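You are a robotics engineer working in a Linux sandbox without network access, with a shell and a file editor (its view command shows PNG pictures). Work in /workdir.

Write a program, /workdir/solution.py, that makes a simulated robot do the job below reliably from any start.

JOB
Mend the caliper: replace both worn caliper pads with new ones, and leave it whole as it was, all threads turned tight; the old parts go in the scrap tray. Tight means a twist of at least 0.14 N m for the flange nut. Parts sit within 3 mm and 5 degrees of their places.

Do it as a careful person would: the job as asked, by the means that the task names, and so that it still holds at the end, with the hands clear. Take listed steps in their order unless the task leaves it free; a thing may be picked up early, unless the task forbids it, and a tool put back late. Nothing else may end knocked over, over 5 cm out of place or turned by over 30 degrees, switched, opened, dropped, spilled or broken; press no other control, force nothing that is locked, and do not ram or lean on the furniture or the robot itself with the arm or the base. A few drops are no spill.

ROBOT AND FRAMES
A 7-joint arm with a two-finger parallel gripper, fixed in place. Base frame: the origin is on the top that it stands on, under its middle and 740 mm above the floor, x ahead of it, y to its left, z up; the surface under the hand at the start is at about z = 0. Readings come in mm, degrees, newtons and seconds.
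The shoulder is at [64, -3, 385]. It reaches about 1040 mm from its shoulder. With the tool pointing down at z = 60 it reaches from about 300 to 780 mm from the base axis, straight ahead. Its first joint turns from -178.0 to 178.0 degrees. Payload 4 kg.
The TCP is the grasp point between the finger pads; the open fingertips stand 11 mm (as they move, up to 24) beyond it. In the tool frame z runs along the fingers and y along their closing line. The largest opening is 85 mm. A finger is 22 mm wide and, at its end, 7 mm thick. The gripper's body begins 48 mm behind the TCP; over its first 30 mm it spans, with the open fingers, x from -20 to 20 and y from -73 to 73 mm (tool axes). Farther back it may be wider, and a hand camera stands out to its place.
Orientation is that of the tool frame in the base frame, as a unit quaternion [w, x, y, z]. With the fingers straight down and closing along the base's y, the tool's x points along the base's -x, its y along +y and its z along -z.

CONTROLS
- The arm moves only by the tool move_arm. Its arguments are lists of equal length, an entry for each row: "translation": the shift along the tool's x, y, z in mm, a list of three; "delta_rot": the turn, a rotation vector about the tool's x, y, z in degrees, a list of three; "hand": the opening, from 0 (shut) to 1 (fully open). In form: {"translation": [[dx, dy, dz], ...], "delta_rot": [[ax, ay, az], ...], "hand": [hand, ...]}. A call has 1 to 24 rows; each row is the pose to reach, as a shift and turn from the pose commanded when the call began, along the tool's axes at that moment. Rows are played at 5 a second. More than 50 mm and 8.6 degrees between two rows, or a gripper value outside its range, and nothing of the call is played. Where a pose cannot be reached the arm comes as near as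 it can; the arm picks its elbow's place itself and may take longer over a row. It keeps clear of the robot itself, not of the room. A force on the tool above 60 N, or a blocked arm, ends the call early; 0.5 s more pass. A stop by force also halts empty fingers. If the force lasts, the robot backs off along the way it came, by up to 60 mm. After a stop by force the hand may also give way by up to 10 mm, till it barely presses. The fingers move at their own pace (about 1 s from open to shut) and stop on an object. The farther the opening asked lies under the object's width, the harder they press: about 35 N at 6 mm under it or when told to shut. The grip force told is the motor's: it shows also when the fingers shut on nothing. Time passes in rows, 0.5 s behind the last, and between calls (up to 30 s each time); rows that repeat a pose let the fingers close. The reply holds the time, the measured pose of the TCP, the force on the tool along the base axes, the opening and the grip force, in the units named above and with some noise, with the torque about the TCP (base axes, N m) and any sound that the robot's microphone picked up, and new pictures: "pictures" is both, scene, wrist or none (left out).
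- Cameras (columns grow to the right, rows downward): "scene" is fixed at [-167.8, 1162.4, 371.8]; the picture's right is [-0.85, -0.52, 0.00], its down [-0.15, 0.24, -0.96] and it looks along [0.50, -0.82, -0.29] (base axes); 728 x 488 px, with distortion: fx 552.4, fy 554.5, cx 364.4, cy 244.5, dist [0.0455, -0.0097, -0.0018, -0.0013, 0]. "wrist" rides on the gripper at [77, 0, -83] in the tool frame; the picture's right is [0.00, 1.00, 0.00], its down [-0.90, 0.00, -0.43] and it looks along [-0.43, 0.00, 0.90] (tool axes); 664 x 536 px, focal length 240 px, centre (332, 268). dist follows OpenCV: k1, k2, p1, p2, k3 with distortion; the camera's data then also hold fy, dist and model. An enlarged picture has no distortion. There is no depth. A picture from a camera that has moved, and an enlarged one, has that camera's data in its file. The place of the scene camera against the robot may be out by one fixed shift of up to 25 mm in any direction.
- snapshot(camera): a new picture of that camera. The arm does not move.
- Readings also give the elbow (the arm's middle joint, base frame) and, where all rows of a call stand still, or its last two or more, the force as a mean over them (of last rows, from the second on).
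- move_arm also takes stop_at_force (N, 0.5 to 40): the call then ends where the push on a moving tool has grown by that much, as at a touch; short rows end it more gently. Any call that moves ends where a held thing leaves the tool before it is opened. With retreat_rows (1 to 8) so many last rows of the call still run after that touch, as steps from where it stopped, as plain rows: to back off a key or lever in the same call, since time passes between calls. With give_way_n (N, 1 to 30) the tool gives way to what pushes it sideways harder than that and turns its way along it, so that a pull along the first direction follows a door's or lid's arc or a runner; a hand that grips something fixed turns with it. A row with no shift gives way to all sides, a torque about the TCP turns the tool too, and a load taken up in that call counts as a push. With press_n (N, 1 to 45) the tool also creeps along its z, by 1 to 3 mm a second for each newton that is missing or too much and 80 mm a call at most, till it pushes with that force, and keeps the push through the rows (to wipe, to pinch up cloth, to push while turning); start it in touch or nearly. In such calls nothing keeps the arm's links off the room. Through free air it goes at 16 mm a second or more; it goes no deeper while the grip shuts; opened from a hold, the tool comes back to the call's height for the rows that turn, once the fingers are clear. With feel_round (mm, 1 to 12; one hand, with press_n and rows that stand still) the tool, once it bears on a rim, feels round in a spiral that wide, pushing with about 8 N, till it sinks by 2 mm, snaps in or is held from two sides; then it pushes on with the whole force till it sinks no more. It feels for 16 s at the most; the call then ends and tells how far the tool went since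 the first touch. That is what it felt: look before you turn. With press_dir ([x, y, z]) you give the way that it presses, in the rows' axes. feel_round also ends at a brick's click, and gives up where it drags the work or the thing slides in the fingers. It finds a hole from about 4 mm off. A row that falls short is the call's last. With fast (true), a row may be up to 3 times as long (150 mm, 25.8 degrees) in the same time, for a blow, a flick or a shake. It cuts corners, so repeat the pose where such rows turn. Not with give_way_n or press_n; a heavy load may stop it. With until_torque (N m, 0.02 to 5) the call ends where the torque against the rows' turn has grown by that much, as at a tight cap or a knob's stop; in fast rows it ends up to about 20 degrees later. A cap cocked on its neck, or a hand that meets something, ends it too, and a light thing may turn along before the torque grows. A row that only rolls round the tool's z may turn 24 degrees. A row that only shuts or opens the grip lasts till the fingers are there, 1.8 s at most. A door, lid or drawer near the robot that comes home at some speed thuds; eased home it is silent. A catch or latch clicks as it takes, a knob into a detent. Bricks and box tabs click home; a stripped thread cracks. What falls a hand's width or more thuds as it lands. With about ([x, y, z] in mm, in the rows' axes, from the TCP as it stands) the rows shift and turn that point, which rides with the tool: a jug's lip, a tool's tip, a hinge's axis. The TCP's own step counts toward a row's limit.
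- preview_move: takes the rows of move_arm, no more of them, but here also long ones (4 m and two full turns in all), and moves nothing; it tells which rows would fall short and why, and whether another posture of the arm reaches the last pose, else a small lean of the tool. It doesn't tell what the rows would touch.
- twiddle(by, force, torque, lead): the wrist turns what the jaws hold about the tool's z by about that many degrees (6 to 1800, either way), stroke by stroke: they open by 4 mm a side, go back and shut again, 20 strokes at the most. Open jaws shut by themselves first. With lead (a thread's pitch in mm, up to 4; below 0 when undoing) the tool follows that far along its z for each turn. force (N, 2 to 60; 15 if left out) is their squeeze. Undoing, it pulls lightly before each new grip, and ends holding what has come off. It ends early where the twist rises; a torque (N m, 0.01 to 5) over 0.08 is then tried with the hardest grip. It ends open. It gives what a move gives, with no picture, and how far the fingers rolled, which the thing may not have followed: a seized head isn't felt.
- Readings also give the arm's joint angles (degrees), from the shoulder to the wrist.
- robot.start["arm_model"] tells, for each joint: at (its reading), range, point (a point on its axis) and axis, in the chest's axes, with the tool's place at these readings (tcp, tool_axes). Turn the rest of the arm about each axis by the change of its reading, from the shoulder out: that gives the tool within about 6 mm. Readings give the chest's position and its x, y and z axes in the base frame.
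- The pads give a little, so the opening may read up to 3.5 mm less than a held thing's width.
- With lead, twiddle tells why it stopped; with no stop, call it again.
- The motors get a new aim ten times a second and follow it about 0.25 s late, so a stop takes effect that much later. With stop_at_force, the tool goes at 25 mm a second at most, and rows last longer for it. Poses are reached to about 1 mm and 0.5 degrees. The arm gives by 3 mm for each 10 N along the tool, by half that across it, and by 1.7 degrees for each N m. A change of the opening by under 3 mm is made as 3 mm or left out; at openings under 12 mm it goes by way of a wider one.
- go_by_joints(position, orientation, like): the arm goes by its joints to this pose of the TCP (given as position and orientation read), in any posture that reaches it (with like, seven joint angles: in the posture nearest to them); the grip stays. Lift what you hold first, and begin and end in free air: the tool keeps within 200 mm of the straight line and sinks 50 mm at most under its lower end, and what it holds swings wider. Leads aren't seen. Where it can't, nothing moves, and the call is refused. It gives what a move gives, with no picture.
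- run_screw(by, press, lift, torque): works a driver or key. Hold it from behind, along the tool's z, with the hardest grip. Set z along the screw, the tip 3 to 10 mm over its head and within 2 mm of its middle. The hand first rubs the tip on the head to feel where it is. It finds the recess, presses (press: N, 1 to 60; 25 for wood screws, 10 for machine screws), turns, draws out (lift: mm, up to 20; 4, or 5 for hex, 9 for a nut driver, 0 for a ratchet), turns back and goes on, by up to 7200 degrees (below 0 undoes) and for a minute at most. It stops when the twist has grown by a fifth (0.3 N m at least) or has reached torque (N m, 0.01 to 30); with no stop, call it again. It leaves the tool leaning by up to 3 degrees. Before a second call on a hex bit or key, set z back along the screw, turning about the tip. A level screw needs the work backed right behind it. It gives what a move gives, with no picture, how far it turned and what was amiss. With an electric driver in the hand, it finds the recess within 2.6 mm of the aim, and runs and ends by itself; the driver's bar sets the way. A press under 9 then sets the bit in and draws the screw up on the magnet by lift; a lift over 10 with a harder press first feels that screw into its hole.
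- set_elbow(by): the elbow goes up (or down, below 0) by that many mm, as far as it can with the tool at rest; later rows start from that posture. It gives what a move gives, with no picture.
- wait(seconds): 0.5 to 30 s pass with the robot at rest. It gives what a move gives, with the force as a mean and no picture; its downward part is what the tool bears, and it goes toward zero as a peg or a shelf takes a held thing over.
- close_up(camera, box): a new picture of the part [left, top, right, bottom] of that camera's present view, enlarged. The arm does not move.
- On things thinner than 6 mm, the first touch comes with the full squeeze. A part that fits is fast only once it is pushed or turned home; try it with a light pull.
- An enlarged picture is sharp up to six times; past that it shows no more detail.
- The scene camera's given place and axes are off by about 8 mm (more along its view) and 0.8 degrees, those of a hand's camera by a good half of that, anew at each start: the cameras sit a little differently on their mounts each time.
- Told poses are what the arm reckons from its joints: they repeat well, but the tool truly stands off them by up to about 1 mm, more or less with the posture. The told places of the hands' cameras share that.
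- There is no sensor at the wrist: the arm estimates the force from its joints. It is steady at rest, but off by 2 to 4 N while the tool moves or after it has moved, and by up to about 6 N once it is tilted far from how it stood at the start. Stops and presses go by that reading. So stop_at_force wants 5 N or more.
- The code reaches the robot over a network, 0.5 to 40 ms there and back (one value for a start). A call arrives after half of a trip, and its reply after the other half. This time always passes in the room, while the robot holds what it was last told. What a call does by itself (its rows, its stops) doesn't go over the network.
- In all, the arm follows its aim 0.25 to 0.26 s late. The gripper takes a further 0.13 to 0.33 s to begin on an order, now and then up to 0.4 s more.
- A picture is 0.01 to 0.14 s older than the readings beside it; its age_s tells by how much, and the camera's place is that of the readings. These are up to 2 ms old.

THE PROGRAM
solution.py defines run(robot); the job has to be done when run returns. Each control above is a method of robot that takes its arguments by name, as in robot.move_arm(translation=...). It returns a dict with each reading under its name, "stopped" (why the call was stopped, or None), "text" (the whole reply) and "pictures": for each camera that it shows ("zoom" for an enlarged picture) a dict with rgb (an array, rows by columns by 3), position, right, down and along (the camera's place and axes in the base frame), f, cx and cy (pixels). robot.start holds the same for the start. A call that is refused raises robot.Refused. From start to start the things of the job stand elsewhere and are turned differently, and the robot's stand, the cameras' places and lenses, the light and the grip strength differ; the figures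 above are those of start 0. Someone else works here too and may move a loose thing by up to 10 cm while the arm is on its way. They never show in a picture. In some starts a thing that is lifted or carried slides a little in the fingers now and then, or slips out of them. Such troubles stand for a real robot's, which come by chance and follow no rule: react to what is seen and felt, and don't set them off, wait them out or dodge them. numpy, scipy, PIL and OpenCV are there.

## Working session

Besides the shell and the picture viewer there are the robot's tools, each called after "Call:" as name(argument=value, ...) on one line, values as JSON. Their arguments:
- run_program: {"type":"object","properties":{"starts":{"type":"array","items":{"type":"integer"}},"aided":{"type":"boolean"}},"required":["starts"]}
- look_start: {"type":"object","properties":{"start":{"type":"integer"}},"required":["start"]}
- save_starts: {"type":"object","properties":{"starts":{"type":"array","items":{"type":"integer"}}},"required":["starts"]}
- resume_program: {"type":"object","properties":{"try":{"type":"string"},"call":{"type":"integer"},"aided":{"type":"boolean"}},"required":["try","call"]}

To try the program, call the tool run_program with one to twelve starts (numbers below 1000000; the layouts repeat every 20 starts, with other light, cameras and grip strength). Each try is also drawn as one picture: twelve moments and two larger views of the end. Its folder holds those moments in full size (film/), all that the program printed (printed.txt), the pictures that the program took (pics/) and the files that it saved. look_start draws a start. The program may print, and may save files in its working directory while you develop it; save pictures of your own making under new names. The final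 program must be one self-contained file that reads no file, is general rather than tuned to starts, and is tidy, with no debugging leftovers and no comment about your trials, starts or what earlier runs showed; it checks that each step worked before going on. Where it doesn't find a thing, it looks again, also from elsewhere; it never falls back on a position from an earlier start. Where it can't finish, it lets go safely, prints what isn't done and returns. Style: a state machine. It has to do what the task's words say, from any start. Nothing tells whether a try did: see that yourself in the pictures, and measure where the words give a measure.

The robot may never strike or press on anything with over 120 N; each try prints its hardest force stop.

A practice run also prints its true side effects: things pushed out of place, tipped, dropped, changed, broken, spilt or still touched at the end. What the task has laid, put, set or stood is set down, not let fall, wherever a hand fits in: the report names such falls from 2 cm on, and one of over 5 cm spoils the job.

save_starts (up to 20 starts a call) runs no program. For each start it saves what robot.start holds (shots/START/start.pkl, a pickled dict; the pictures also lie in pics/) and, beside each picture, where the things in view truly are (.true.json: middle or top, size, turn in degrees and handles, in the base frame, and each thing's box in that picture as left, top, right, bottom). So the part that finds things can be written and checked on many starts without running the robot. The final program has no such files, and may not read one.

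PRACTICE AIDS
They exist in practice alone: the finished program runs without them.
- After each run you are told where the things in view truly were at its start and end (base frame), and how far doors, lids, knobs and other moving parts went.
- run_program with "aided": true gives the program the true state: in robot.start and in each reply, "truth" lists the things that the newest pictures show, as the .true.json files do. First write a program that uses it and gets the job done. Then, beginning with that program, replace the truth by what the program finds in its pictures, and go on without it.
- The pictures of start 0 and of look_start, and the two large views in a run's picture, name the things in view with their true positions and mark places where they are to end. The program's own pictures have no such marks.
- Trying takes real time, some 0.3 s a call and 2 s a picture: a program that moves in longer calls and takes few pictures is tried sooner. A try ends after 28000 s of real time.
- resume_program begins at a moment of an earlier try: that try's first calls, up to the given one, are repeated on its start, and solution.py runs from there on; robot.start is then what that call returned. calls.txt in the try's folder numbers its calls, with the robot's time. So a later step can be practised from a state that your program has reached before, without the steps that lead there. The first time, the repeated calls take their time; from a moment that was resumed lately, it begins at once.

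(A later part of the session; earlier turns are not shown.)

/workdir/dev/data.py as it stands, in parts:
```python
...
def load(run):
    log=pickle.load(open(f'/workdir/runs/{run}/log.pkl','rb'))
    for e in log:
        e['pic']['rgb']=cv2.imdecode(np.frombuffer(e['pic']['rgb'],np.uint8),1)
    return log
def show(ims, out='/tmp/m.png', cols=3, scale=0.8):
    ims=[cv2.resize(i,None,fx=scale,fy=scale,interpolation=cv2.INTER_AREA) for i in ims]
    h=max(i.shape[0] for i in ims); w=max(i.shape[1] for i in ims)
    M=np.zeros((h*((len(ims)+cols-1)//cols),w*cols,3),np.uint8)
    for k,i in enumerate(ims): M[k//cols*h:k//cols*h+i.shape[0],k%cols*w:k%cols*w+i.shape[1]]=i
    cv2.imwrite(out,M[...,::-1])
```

View /tmp/m.png

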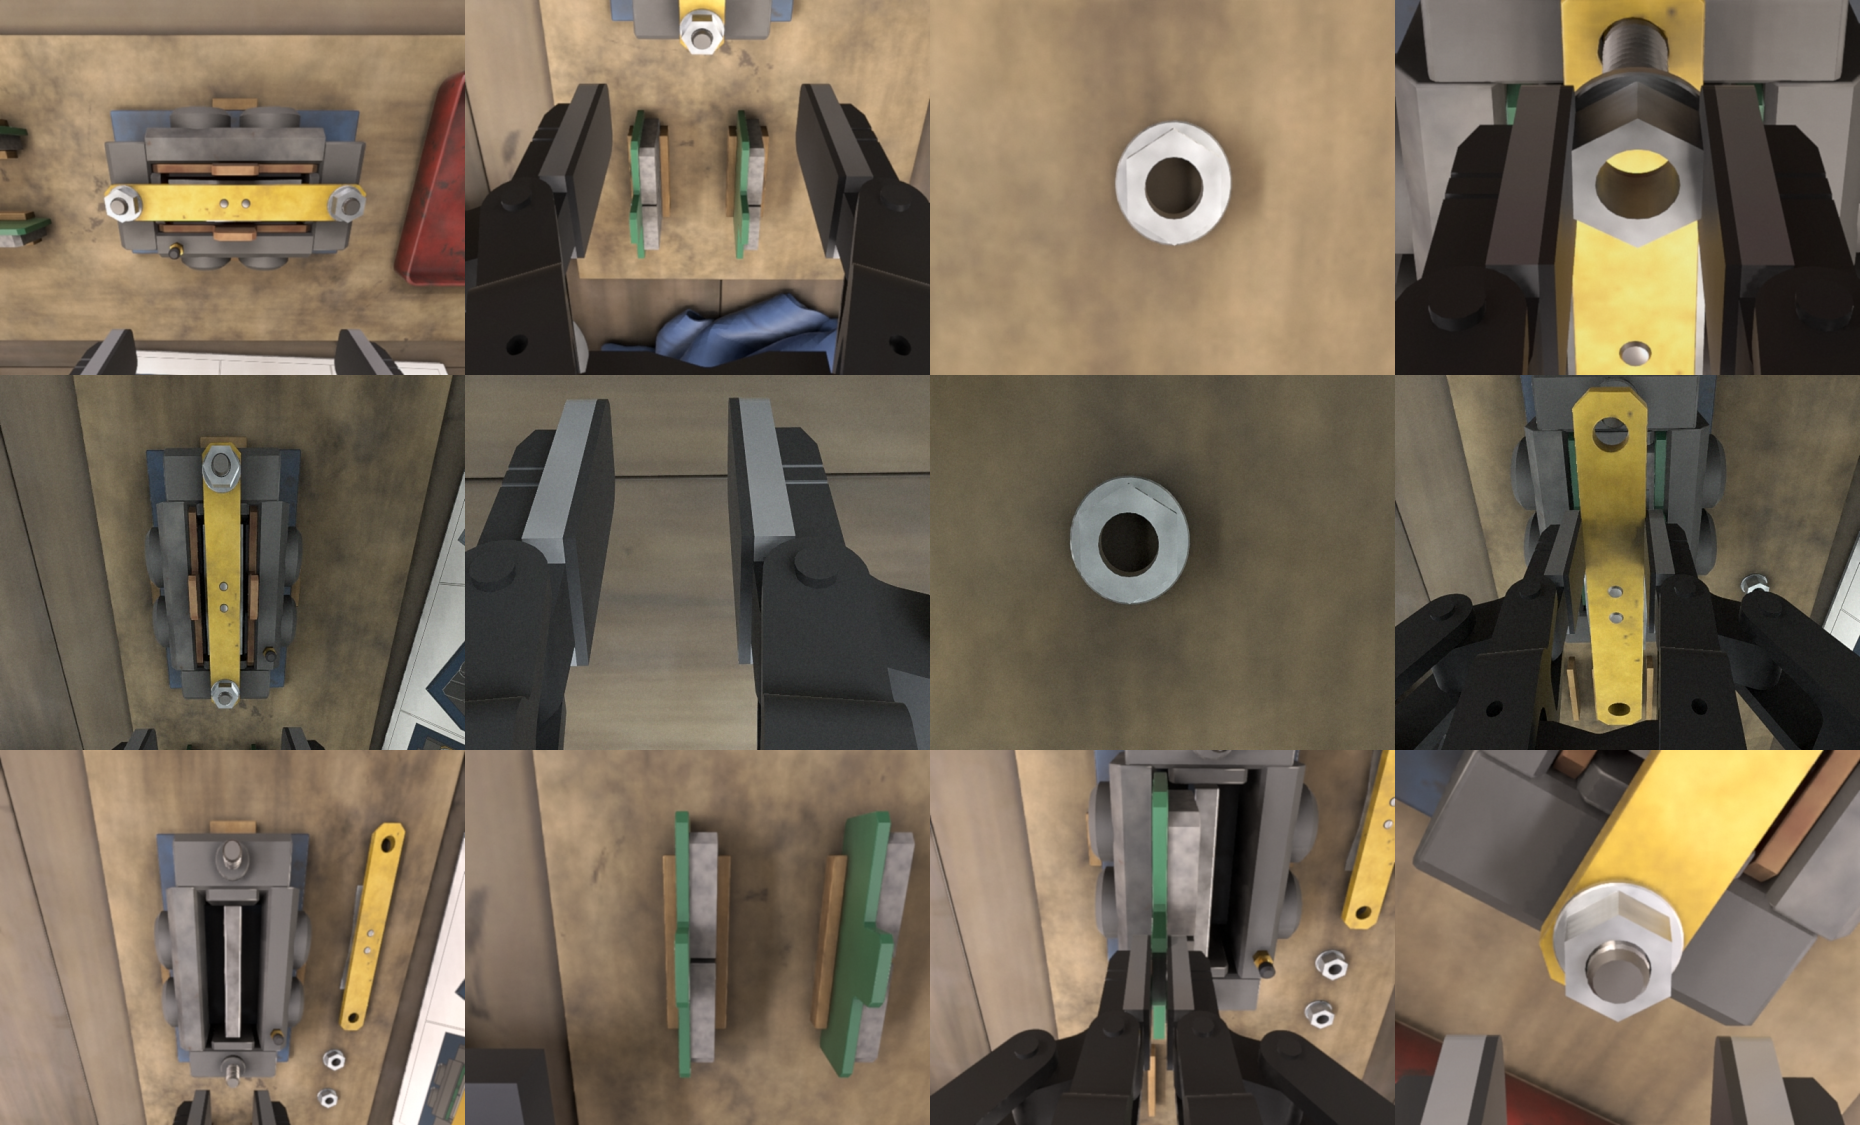

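```bash
cd /workdir; ls; ls dev runs; cat dev/base.py; cat dev/e7.py; cat dev/data.py
```

```text
__pycache__
dev
pics
runs
shots
solution.py
start0
dev:
base.py
data.py
e1.py
e2.py
e3.py
e4.py
e5.py
e6.py
e7.py
mont.py

runs:
002_start0
003_start0
004_start0
005_start0
005_start4
006_start0
007_start0
008_start1
008_start2
008_start3
008_start4
008_start5
008_start6
008_start7
008_start8
009_start1
009_start2
009_start3
009_start4
009_start5
009_start6
009_start7
009_start8
import numpy as np, pickle, time
from scipy.spatial.transform import Rotation as Rot

def qmat(q):
    return Rot.from_quat([q[1], q[2], q[3], q[0]]).as_matrix()
DOWN = np.diag([-1., 1, -1])
def tool(a):
    a = list(a) + [0, 0]
    return Rot.from_euler('z', a[0], degrees=True).as_matrix() @ DOWN @ Rot.from_euler('YX', [a[1], a[2]], degrees=True).as_matrix()

class Arm:
    def __init__(s, robot):
        s.r = robot; s.last = robot.start
        s.hand = s.last['finger_gap']
        s.sync()
    def measured(s):
        p = np.array(s.last['position'], float); R = qmat(s.last['orientation'])
        a = Rot.from_matrix(R @ DOWN).as_euler('ZYX', degrees=True)
        j = s.last['joint angles']; guess = j[6] - 180 + np.degrees(np.arctan2(p[1], p[0]-60))
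        return p, np.array([a[0] + 360 * round((guess - a[0]) / 360), a[1], -a[2]])
    def sync(s):
        s.p, s.a = s.measured(); s.n = 0
    def show(s, tag=''):
        l = s.last
        print(tag, 't', l['clock'], 'p', l['position'], 'a', np.round(s.measured()[1],1).tolist(), 'F', l['wrist_force'], 'Tz', l['ft_torque'][2], 'gap', l['finger_gap'], 'gf', l['gripper_force'], (l['stopped'] or '')[:90], *[x for x in l['text'].split('\n') if x.split(':')[0] not in KNOWN and not x.startswith('stopped')])
    def rows(s, rows, **kw):
        R = tool(s.a)
        s.last = s.r.move_arm(translation=[list(R.T @ (p - s.p)) for p, a, h in rows], delta_rot=[list(Rot.from_matrix(R.T @ tool(a)).as_rotvec(degrees=True)) for p, a, h in rows], hand=[min(1, h / 85) for p, a, h in rows], **kw)
        s.hand = rows[-1][2]
        if s.last['stopped'] or 'press_n' in kw or 'give_way_n' in kw: s.sync()
        else:
            moved = np.linalg.norm(rows[-1][0]-s.p) > 15
            s.p, s.a = np.array(rows[-1][0], float), np.array(rows[-1][1], float)
            if moved and 'stop_at_force' not in kw:
                s.n += 1; k = max(1/(s.n+0.3), 0.25); p, a = s.measured()
                s.p = s.p + k*(p-s.p); s.a = s.a + k*(a-s.a)
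        if s.last['stopped'] and 'stop_at_force' not in kw or 'sound' in s.last['text']: s.show('!!')
        return s.last
    def goto(s, p=None, a=None, hand=None, step=40., astep=8., hold=0, **kw):
        p = s.p if p is None else np.array(p, float); a = s.a if a is None else np.array((list(a) + [0, 0])[:3], float)
        h = s.hand if hand is None else hand
        n = max(1, int(np.ceil(max(np.linalg.norm(p - s.p) / step, np.linalg.norm(a - s.a) / astep))))
        rows = [(s.p + (p - s.p) * (i + 1) / n, s.a + (a - s.a) * (i + 1) / n, h) for i in range(n)]
        rows += [rows[-1]] * hold
        for i in range(0, len(rows), 24):
            if s.rows(rows[i:i + 24], **kw)['stopped']: break
        return s.last
KNOWN = {'clock','position','orientation','wrist_force','mean force','ft_torque','finger_gap','gripper_force','joint angles','elbow','chest position','chest axes',"joints allow a turn about the tool's z of",'stopped'}
def things(reply, name):
    return [(t.get('centre', t.get('top')), t.get('yaw'), t.get('tilt')) for t in reply.get('truth', []) if t['name'] == name]
import cv2
class Lost(Exception): pass
def run(robot):
    log=[]
    try: job(robot, log)
    except Lost as e:
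        print('LOST', e)
    except Exception:
        import traceback; print(traceback.format_exc()[-600:])
    pickle.dump(log, open('log.pkl','wb')); print('.'*1500)
def job(robot, log):
    a = Arm(robot); t0=time.time()
    C = np.array(things(robot.start,'scrap')[0][0]) - [0,250,16]
    V = lambda *v: C + np.array(v, float)
    known={}
    def rec(z, tag, cam):
        pic=dict(z['pictures'][cam]); pic['rgb']=cv2.imencode('.png',pic['rgb'])[1].tobytes()
        log.append(dict(tag=tag, pic=pic, truth=z['truth'], reply={k:v for k,v in a.last.items() if k not in('pictures','truth')}))
        return z
    def snap(tag):
        return rec(robot.snapshot(camera='wrist'), tag, 'wrist')
    def look(tag, c, size):
        R=qmat(a.last['orientation']); P=np.array(a.last['position'])
        pts=np.array([[i,j,k] for i in(-1,1) for j in(-1,1) for k in(-1,1)])*np.array(size)/2+c
        q=(pts-P)@R-[77,0,-83]; q=q@np.array([[0,1,0],[-.9027,0,-.4304],[-.4304,0,.9027]]).T
        uv=q[:,:2]/q[:,2:]*239.7+[332,268]
        lo=np.clip(uv.min(0),0,[664,536]); hi=np.clip(uv.max(0),0,[664,536])
        w=min(664,max(hi[0]-lo[0],(hi[1]-lo[1])*664/536,111)); h=w*536/664
        m=np.clip((lo+hi)/2,[w/2,h/2],[664-w/2,536-h/2])
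        return rec(robot.close_up(camera='wrist', box=[int(m[0]-w/2),int(m[1]-h/2),int(m[0]+w/2),int(m[1]+h/2)]), tag, 'zoom')
    def find(tag, name, c, size, ang, height, ahead=55, hand=None):
        c=np.array(c,float)
        a.goto(c*[1,1,0]+[0,0,max(height,a.p[2])]-ahead*tool(ang)[:,0], ang, hand=hand)
        a.goto(c*[1,1,0]+[0,0,height]-ahead*tool(ang)[:,0], hold=1)
        z=look(tag,c,size); t=things(z,name)
        if not t or min(np.linalg.norm(np.array(x[0])-c) for x in t)>8:
            print('MOVED?', tag, c, t); t=things(snap(tag+'_wide'),name); print('  now', t)
        if not t: raise Lost(tag)
        t=min(t,key=lambda x:np.linalg.norm(np.array(x[0])-c))
        return np.array(t[0]), t[1], t[2]
    def held(tag, name, off, size):
        P=np.array(a.last['position']); R=qmat(a.last['orientation'])
        z=look(tag, P+R@off, size); t=things(z,name)
        if t:
            t=min(t,key=lambda x:np.linalg.norm(np.array(x[0])-P))
            d=R.T@(t[0]-P); print(tag,'t',a.last['clock'],'in hand',np.round(d,1),'tilt',t[2],'gap',a.last['finger_gap'])
        if not t or a.last['gripper_force']<5 or a.last['finger_gap']<2:
            a.show(tag); a.goto(a.p+[0,0,60]); print([(x['name'],x.get('centre'),x.get('yaw'),x.get('tilt')) for x in snap(tag+'_lost')['truth'] if x['name']==name])
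            rec(robot.close_up(camera='scene',box=[100,180,520,460]),'scene_lost','zoom')
            raise Lost(tag)
        return d
    a.goto(V(60,0,380),[0],hold=1); snap('survey')
    for yaw,gap,h in ((0,85,200),(-90,50,230),(-180,20,200),(-270,85,230)):
        a.goto(V(0,0,h)-45*tool([yaw,0,0])[:,0],[yaw],hand=gap,astep=8,hold=1); look('cal',V(0,0,60),(140,220,110))
        look('fingers',a.p+[0,0,-5],(30,gap+30,50) if yaw%180==0 else (gap+30,30,50))
    parks=[V(112,-150,0),V(112,-100,0)]
    for k,sy in enumerate((-70,70)):
        find('nut_on','flange nut',V(0,sy,104),(40,40,20),[-240],165,ahead=0,hand=28)
        a.goto(V(0,sy,126), step=10, hold=1)
        for i in range(6):
            a.last = robot.twiddle(by=-1800, lead=-1.5, force=30); a.sync(); a.show('tw')
            if a.last['gripper_force']>3: break
        a.hand=0
        a.goto(V(0,sy,165), step=15); held('nut_up','flange nut',[0,0,22],(36,36,24))
        a.goto(parks[k]+[0,0,165], [-90]); a.goto(parks[k]+[0,0,55]); held('nut_low','flange nut',[0,0,22],(36,36,24))
        a.goto(parks[k]+[0,0,30], step=3, stop_at_force=6); a.show('touch')
        a.goto(hand=30); a.goto(parks[k]+[0,0,165])
    find('ret_on','pad retainer',V(0,0,92),(40,180,20),[-90],200,ahead=20,hand=31)
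    a.goto(V(0,29,140)); a.goto(V(0,29,114.5), step=8, hold=1, stop_at_force=10)
    a.goto(hand=0); a.goto(V(0,29,160), step=5, stop_at_force=15); held('ret_up','pad retainer',[-29,0,22],(40,180,24))
    a.goto(V(120,50,160)); a.goto(V(120,50,62)); held('ret_low','pad retainer',[-29,0,22],(40,180,24))
    a.goto(V(120,50,30), step=3, stop_at_force=6); a.show('touch')
    a.goto(hand=35); a.goto(V(120,50,190))
    for k,sx in enumerate((-20.5,20.5)):
        T,ty,_=find('tray','scrap',V(0,250,16),(200,210,30),[-90],260,ahead=130,hand=42)
        ang=[0,-42,0]; R=tool(ang)
        tcp = V(sx+2.5,0,96.5) - 23*R[:,2]
        a.goto(tcp+[0,0,70], ang, hand=42); look('worn_in',V(0,0,90),(60,130,40))
        a.goto(tcp+[0,0,20]); a.goto(tcp, step=5, hold=1, stop_at_force=8); 
        a.goto(hand=0); a.goto(tcp+[0,0,85], step=5, stop_at_force=15); held('worn_up','worn caliper pad',[15,0,41],(20,120,76))
        ang=[-90,27,0]; R=tool(ang)
        tcp = T+[0,22 if k==0 else -45,17]-23*R[:,2]
        a.goto(tcp+[0,0,150], ang); a.goto(tcp+[0,0,35]);  held('worn_low','worn caliper pad',[15,0,41],(120,76,30))
        a.goto(tcp-[0,0,12], step=3, stop_at_force=7); a.show('down')
        a.goto(hand=45); a.goto(a.p+[0,0,150]); print(things(look('worn_tray',T,(180,190,30)),'worn caliper pad'))
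    for k,(sx,dx,y0) in enumerate(((-39.5,-20.5,-90),(35.5,20.5,-270))):
        a.goto(V(0,0,200)-45*tool([-90,0,0])[:,0],[-90],hand=20,hold=1); look('cal_open',V(0,0,60),(140,220,110))
        P,py,_=find('new_rack','new caliper pad',V(sx,-230,45),(40,130,76),[y0],170,ahead=40,hand=20)
        y=y0+py+90; P=P+5.5*np.array([np.sin(np.radians(py)),-np.cos(np.radians(py)),0]); P[2]=0
        a.goto(P+[0,0,110],[y]); a.goto(P+[0,0,85],step=6,hold=1,stop_at_force=10)
        a.goto(hand=0); a.goto(P+[0,0,110],step=5); a.goto(P+[0,0,190]); held('new_up','new caliper pad',[0,0,40],(26,120,76))
        a.goto(V(dx,0,190),[-90]); a.goto(V(dx,0,168),hold=1); d=held('new_over','new caliper pad',[0,0,40],(26,120,76))
        a.goto(V(dx,-d[0],104),step=3,stop_at_force=8); a.show('insert')
        a.goto(hand=16); a.goto(V(dx,0,190)); print(things(look('new_in',V(0,0,90),(60,130,40)),'new caliper pad'))
    P,py,_=find('ret_board','pad retainer',V(120,21,19),(50,190,20),[-90],150,ahead=20,hand=34)
    P=P*[1,1,0]-29*np.array([np.cos(np.radians(py)),np.sin(np.radians(py)),0])
    a.goto(P+[0,0,70],[py]); a.goto(P+[0,0,41.5], step=8, hold=1, stop_at_force=10); a.goto(hand=0)
    a.goto(P+[0,0,160]); held('ret_up2','pad retainer',[-29,0,22],(40,180,24))
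    a.goto(V(0,29,160),[-90]); a.goto(V(0,29,150), hold=1); d=held('ret_over','pad retainer',[-29,0,22],(40,180,24))
    a.goto(V(0,-d[0],108), step=3, stop_at_force=7); a.show('seat')
    a.goto(hand=30); a.goto(V(0,29,200)); print(things(look('ret_seated',V(0,0,92),(40,180,30)),'pad retainer'))
    for k,sy in enumerate((-70,70)):
        P,py,_=find('nut_board','flange nut',parks[k]+[0,0,18],(44,44,20),[-90],130,ahead=60,hand=30)
        P[2]=0; y=(py+30+120)%60-120
        a.goto(P+[0,0,70],[y]); a.goto(P+[0,0,38.5], step=8, hold=1, stop_at_force=10); a.goto(hand=0)
        a.goto(P+[0,0,165]); held('nut_up2','flange nut',[0,0,22],(36,36,24))
        a.goto(V(0,sy,165),[-90]); a.goto(V(0,sy,149),hold=1); d=held('nut_over','flange nut',[0,0,22],(36,36,24))
        a.goto(V(0,sy,126), step=1.5, stop_at_force=6); a.show('on stud')
        for i in range(6):
            a.last = robot.twiddle(by=1800, lead=1.5, force=30, torque=0.3); a.sync(); a.show('tw'); a.hand=a.last['finger_gap']
            if a.last['stopped']: break
        a.goto(V(0,sy,165)); print(things(look('nut_tight',V(0,sy,104),(40,40,20)),'flange nut'))
    a.goto(V(60,0,300),[0],hand=85); snap('end')
    print('real', time.time()-t0)

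import pickle, cv2, numpy as np
def load(run):
    log=pickle.load(open(f'/workdir/runs/{run}/log.pkl','rb'))
    for e in log:
        e['pic']['rgb']=cv2.imdecode(np.frombuffer(e['pic']['rgb'],np.uint8),1)
    return log
def show(ims, out='/tmp/m.png', cols=3, scale=0.8):
    ims=[cv2.resize(i,None,fx=scale,fy=scale,interpolation=cv2.INTER_AREA) for i in ims]
    h=max(i.shape[0] for i in ims); w=max(i.shape[1] for i in ims)
    M=np.zeros((h*((len(ims)+cols-1)//cols),w*cols,3),np.uint8)
    for k,i in enumerate(ims): M[k//cols*h:k//cols*h+i.shape[0],k%cols*w:k%cols*w+i.shape[1]]=i
    cv2.imwrite(out,M[...,::-1])
```

View /workdir/start0/pics/000_wrist.png

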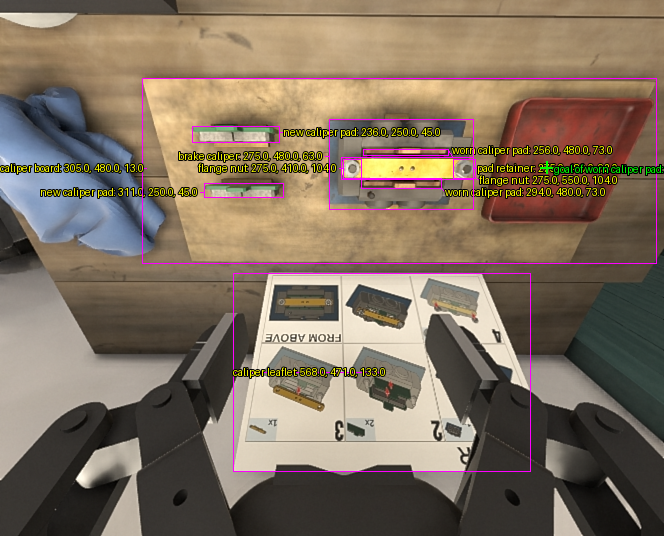

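View /workdir/start0/pics/000_scene.png

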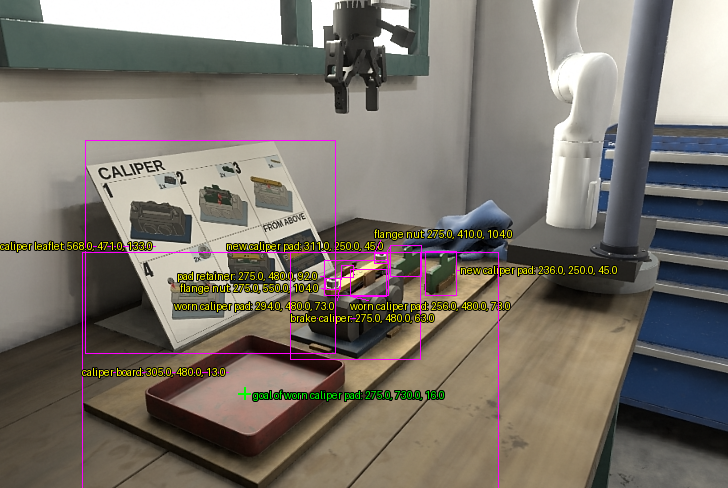

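```bash
cd /workdir/dev; python3 -c "
from data import *
L=load('009_start3')
print([(i,e['tag']) for i,e in enumerate(L)])
show([e['pic']['rgb'] for e in L[:12]],cols=3,scale=0.8)
for e in L[:3]: print({k:v for k,v in e['pic'].items() if k!='rgb'}); print(e['truth'])
"
```

```text
[(0, 'survey'), (1, 'cal'), (2, 'fingers'), (3, 'cal'), (4, 'fingers'), (5, 'cal'), (6, 'fingers'), (7, 'cal'), (8, 'fingers'), (9, 'nut_on'), (10, 'nut_up'), (11, 'nut_low'), (12, 'nut_on'), (13, 'nut_up'), (14, 'nut_low'), (15, 'ret_on'), (16, 'ret_up'), (17, 'ret_low'), (18, 'tray'), (19, 'worn_in'), (20, 'worn_up'), (21, 'worn_low'), (22, 'worn_tray'), (23, 'tray'), (24, 'worn_in'), (25, 'worn_up'), (26, 'worn_low'), (27, 'worn_tray'), (28, 'cal_open'), (29, 'new_rack'), (30, 'new_up'), (31, 'new_over'), (32, 'new_in'), (33, 'cal_open'), (34, 'new_rack'), (35, 'new_up'), (36, 'new_over'), (37, 'new_in'), (38, 'ret_board'), (39, 'ret_up2'), (40, 'ret_over'), (41, 'ret_seated'), (42, 'nut_board'), (43, 'nut_up2'), (44, 'nut_over'), (45, 'nut_tight'), (46, 'nut_board'), (47, 'nut_up2'), (48, 'nut_over'), (49, 'nut_tight'), (50, 'end')]
{'position': array([207.4, 479.1, 463.1]), 'right': array([ 9.0e-04,  1.0e+00, -1.5e-03]), 'down': array([ 9.016e-01, -2.000e-04,  4.327e-01]), 'along': array([ 0.4327, -0.0018, -0.9016]), 'f': 239.7, 'cx': 332.0, 'cy': 268.0, 'age_s': 0.043}
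[{'name': 'pad retainer', 'centre': [225.0, 480.0, 92.0], 'size': [166.0, 26.0, 14.0], 'yaw': -90.0, 'tilt': 0, 'foot_top_z': [85.0, 99.0]}, {'name': 'new caliper pad', 'centre': [186.0, 250.0, 45.0], 'size': [110.0, 16.0, 66.0], 'yaw': -90.0, 'tilt': 0, 'foot_top_z': [12.0, 78.0]}, {'name': 'new caliper pad', 'centre': [261.0, 250.0, 45.0], 'size': [110.0, 16.0, 66.0], 'yaw': -90.0, 'tilt': 0, 'foot_top_z': [12.0, 78.0]}, {'name': 'flange nut', 'centre': [225.0, 550.0, 104.0], 'size': [22.0, 22.0, 11.0], 'yaw': -90.0, 'tilt': 0, 'foot_top_z': [99.0, 110.0]}, {'name': 'flange nut', 'centre': [225.0, 410.0, 104.0], 'size': [22.0, 22.0, 11.0], 'yaw': -90.0, 'tilt': 0, 'foot_top_z': [99.0, 110.0]}, {'name': 'worn caliper pad', 'centre': [206.0, 480.0, 73.0], 'size': [110.0, 8.0, 66.0], 'yaw': -90.0, 'tilt': 0, 'foot_top_z': [40.0, 106.0]}, {'name': 'worn caliper pad', 'centre': [244.0, 480.0, 73.0], 'size': [110.0, 8.0, 66.0], 'yaw': 90.0, 'tilt': 0, 'foot_top_z': [40.0, 106.0]}, {'name': 'scrap', 'top': [225.0, 730.0, 16.0], 'size': [174.0, 164.0], 'yaw': -90.0}, {'name': 'brake caliper', 'centre': [225.0, 480.0, 63.0], 'size': [200.0, 120.0, 102.0], 'yaw': -90.0, 'tilt': 0, 'foot_top_z': [12.0, 114.0]}, {'name': 'caliper board', 'centre': [255.0, 480.0, 13.0], 'size': [720.0, 280.0, 26.0], 'yaw': -90.0, 'tilt': 0, 'foot_top_z': [0.0, 26.0]}, {'name': 'caliper leaflet', 'centre': [520.0, 525.0, 133.0], 'size': [420.0, 193.0, 265.0], 'yaw': -93.0, 'tilt': 0, 'foot_top_z': [0.0, 265.0]}, {'name': 'scrap tray', 'centre': [225.0, 730.0, 27.0], 'size': [180.0, 170.0, 30.0], 'yaw': -90.0, 'tilt': 0, 'foot_top_z': [12.0, 42.0]}]
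{'position': array([192.5, 479.7, 284.1]), 'right': array([ 5.e-04,  1.e+00, -4.e-04]), 'down': array([ 9.017e-01, -2.000e-04,  4.324e-01]), 'along': array([ 4.324e-01, -6.000e-04, -9.017e-01]), 'f': 410.2, 'cx': 333.7, 'cy': 409.2, 'age_s': 0.027}
[{'name': 'pad retainer', 'centre': [225.0, 480.0, 92.0], 'size': [166.0, 26.0, 14.0], 'yaw': -90.0, 'tilt': 0, 'foot_top_z': [85.0, 99.0]}, {'name': 'new caliper pad', 'centre': [186.0, 250.0, 45.0], 'size': [110.0, 16.0, 66.0], 'yaw': -90.0, 'tilt': 0, 'foot_top_z': [12.0, 78.0]}, {'name': 'new caliper pad', 'centre': [261.0, 250.0, 45.0], 'size': [110.0, 16.0, 66.0], 'yaw': -90.0, 'tilt': 0, 'foot_top_z': [12.0, 78.0]}, {'name': 'flange nut', 'centre': [225.0, 550.0, 104.0], 'size': [22.0, 22.0, 11.0], 'yaw': -90.0, 'tilt': 0, 'foot_top_z': [99.0, 110.0]}, {'name': 'flange nut', 'centre': [225.0, 410.0, 104.0], 'size': [22.0, 22.0, 11.0], 'yaw': -90.0, 'tilt': 0, 'foot_top_z': [99.0, 110.0]}, {'name': 'worn caliper pad', 'centre': [206.0, 480.0, 73.0], 'size': [110.0, 8.0, 66.0], 'yaw': -90.0, 'tilt': 0, 'foot_top_z': [40.0, 106.0]}, {'name': 'worn caliper pad', 'centre': [244.0, 480.0, 73.0], 'size': [110.0, 8.0, 66.0], 'yaw': 90.0, 'tilt': 0, 'foot_top_z': [40.0, 106.0]}, {'name': 'scrap', 'top': [225.0, 730.0, 16.0], 'size': [174.0, 164.0], 'yaw': -90.0}, {'name': 'brake caliper', 'centre': [225.0, 480.0, 63.0], 'size': [200.0, 120.0, 102.0], 'yaw': -90.0, 'tilt': 0, 'foot_top_z': [12.0, 114.0]}, {'name': 'caliper board', 'centre': [255.0, 480.0, 13.0], 'size': [720.0, 280.0, 26.0], 'yaw': -90.0, 'tilt': 0, 'foot_top_z': [0.0, 26.0]}, {'name': 'caliper leaflet', 'centre': [520.0, 525.0, 133.0], 'size': [420.0, 193.0, 265.0], 'yaw': -93.0, 'tilt': 0, 'foot_top_z': [0.0, 265.0]}, {'name': 'scrap tray', 'centre': [225.0, 730.0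, 27.0], 'size': [180.0, 170.0, 30.0], 'yaw': -90.0, 'tilt': 0, 'foot_top_z': [12.0, 42.0]}]
{'position': array([192.6, 479.7, 284.1]), 'right': array([ 5.e-04,  1.e+00, -3.e-04]), 'down': array([ 9.017e-01, -3.000e-04,  4.323e-01]), 'along': array([ 4.323e-01, -5.000e-04, -9.017e-01]), 'f': 484.8, 'cx': 334.0, 'cy': 115.3, 'age_s': 0.021}
[{'name': 'pad retainer', 'centre': [225.0, 480.0, 92.0], 'size': [166.0, 26.0, 14.0], 'yaw': -90.0, 'tilt': 0, 'foot_top_z': [85.0, 99.0]}, {'name': 'new caliper pad', 'centre': [186.0, 250.0, 45.0], 'size': [110.0, 16.0, 66.0], 'yaw': -90.0, 'tilt': 0, 'foot_top_z': [12.0, 78.0]}, {'name': 'new caliper pad', 'centre': [261.0, 250.0, 45.0], 'size': [110.0, 16.0, 66.0], 'yaw': -90.0, 'tilt': 0, 'foot_top_z': [12.0, 78.0]}, {'name': 'flange nut', 'centre': [225.0, 550.0, 104.0], 'size': [22.0, 22.0, 11.0], 'yaw': -90.0, 'tilt': 0, 'foot_top_z': [99.0, 110.0]}, {'name': 'flange nut', 'centre': [225.0, 410.0, 104.0], 'size': [22.0, 22.0, 11.0], 'yaw': -90.0, 'tilt': 0, 'foot_top_z': [99.0, 110.0]}, {'name': 'worn caliper pad', 'centre': [206.0, 480.0, 73.0], 'size': [110.0, 8.0, 66.0], 'yaw': -90.0, 'tilt': 0, 'foot_top_z': [40.0, 106.0]}, {'name': 'worn caliper pad', 'centre': [244.0, 480.0, 73.0], 'size': [110.0, 8.0, 66.0], 'yaw': 90.0, 'tilt': 0, 'foot_top_z': [40.0, 106.0]}, {'name': 'scrap', 'top': [225.0, 730.0, 16.0], 'size': [174.0, 164.0], 'yaw': -90.0}, {'name': 'brake caliper', 'centre': [225.0, 480.0, 63.0], 'size': [200.0, 120.0, 102.0], 'yaw': -90.0, 'tilt': 0, 'foot_top_z': [12.0, 114.0]}, {'name': 'caliper board', 'centre': [255.0, 480.0, 13.0], 'size': [720.0, 280.0, 26.0], 'yaw': -90.0, 'tilt': 0, 'foot_top_z': [0.0, 26.0]}, {'name': 'caliper leaflet', 'centre': [520.0, 525.0, 133.0], 'size': [420.0, 193.0, 265.0], 'yaw':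 -93.0, 'tilt': 0, 'foot_top_z': [0.0, 265.0]}, {'name': 'scrap tray', 'centre': [225.0, 730.0, 27.0], 'size': [180.0, 170.0, 30.0], 'yaw': -90.0, 'tilt': 0, 'foot_top_z': [12.0, 42.0]}]
```

View /tmp/m.png

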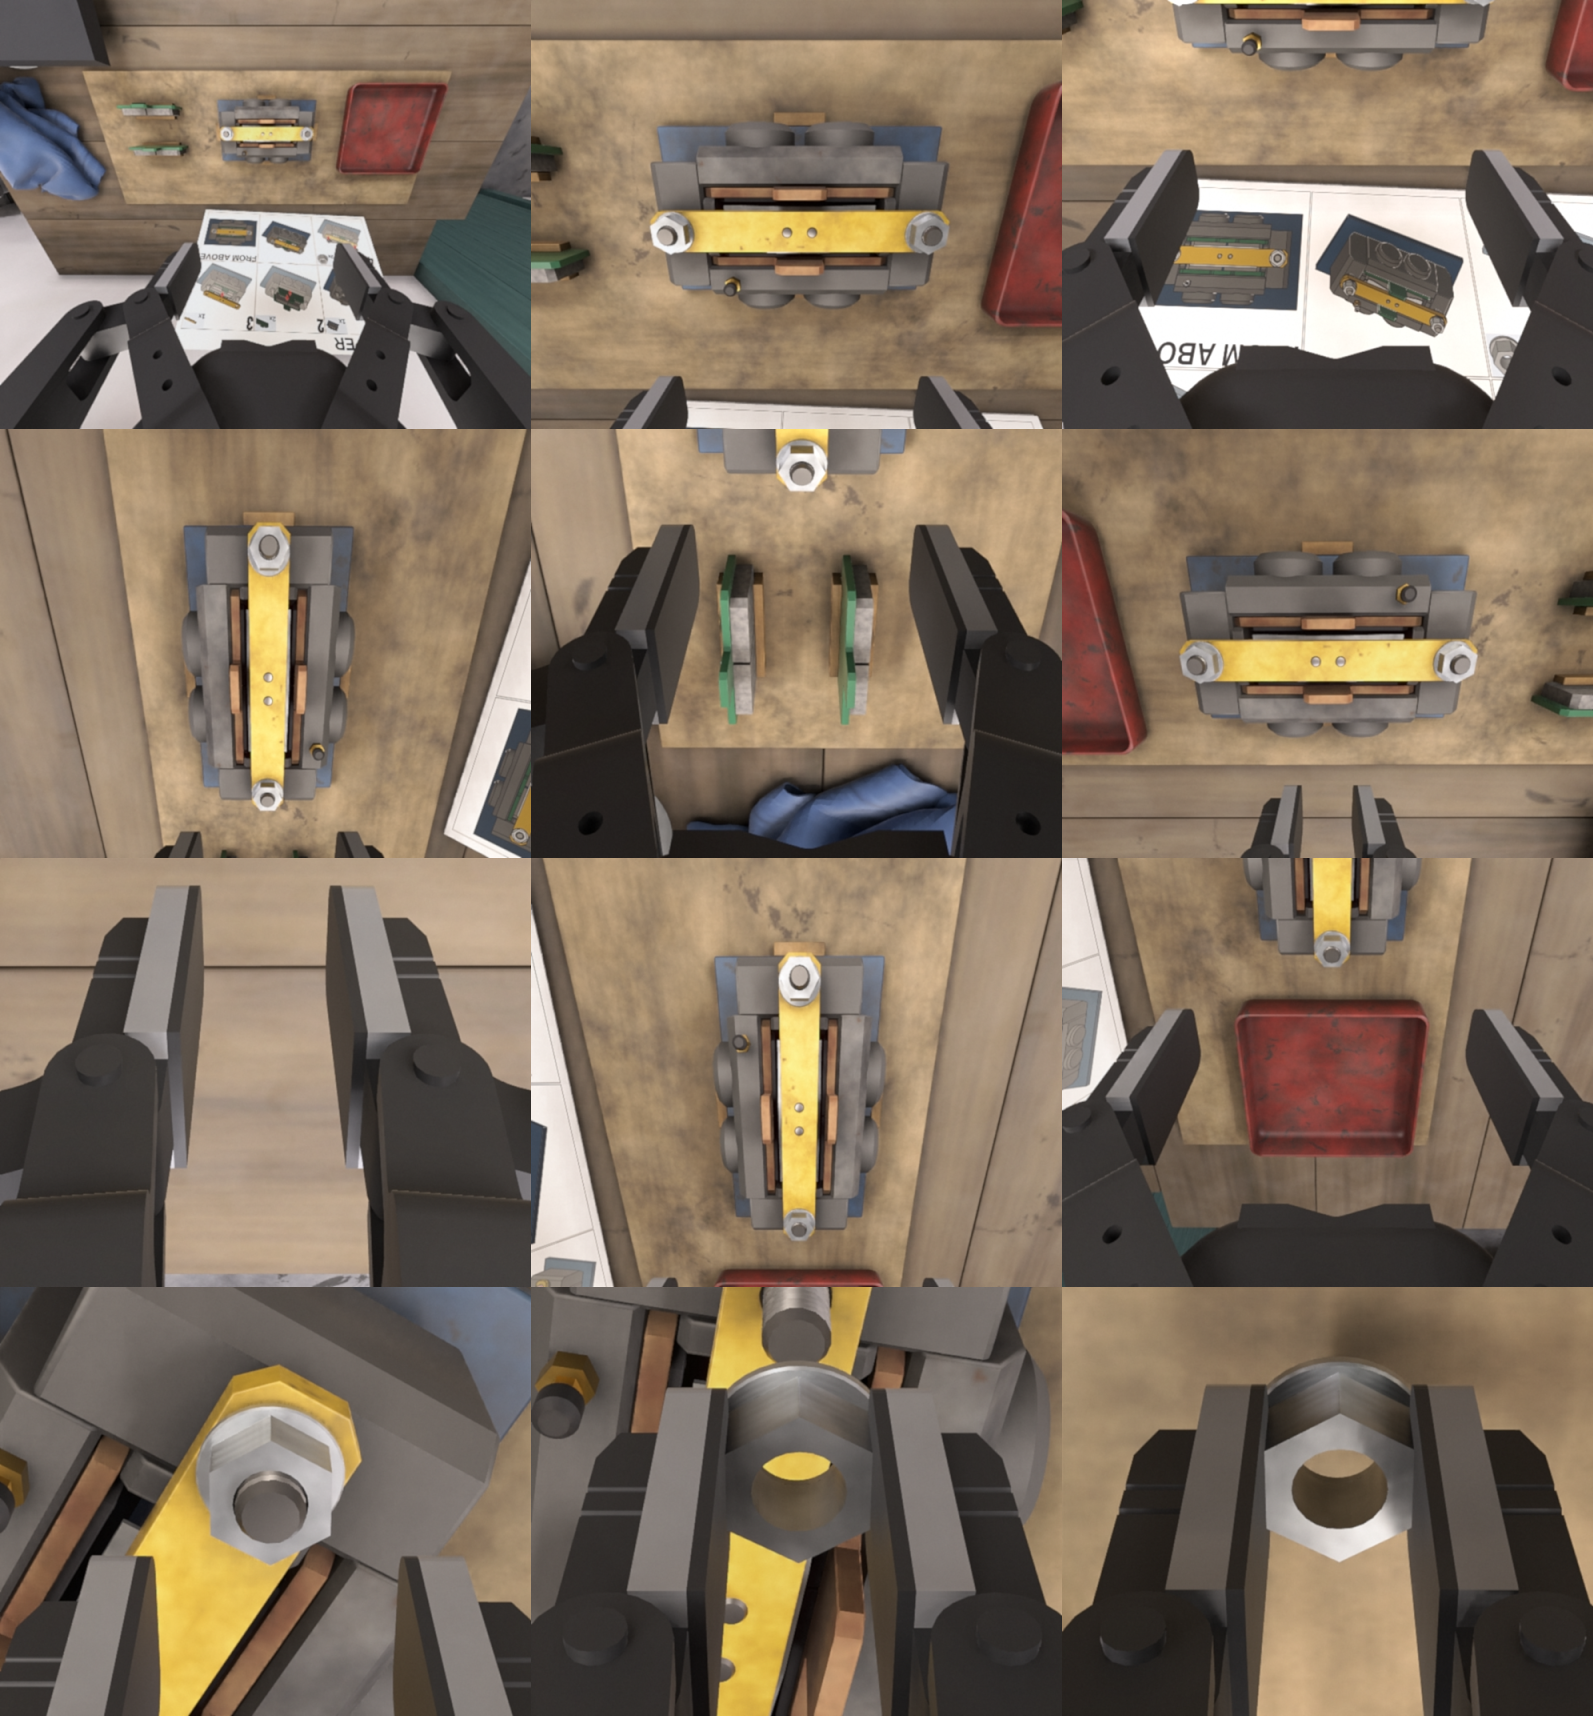

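```bash
cd /workdir/dev; python3 -c "
from data import *
L=load('009_start3')
show([L[i]['pic']['rgb'] for i in (15,16,17,18,19,20,21,22,27,28,29,30)],cols=3,scale=0.8)
show([L[i]['pic']['rgb'] for i in (31,32,34,36,37,38,39,40,41,42,44,45)],out='/tmp/m2.png',cols=3,scale=0.8)
"
```

```text
(no output)
```

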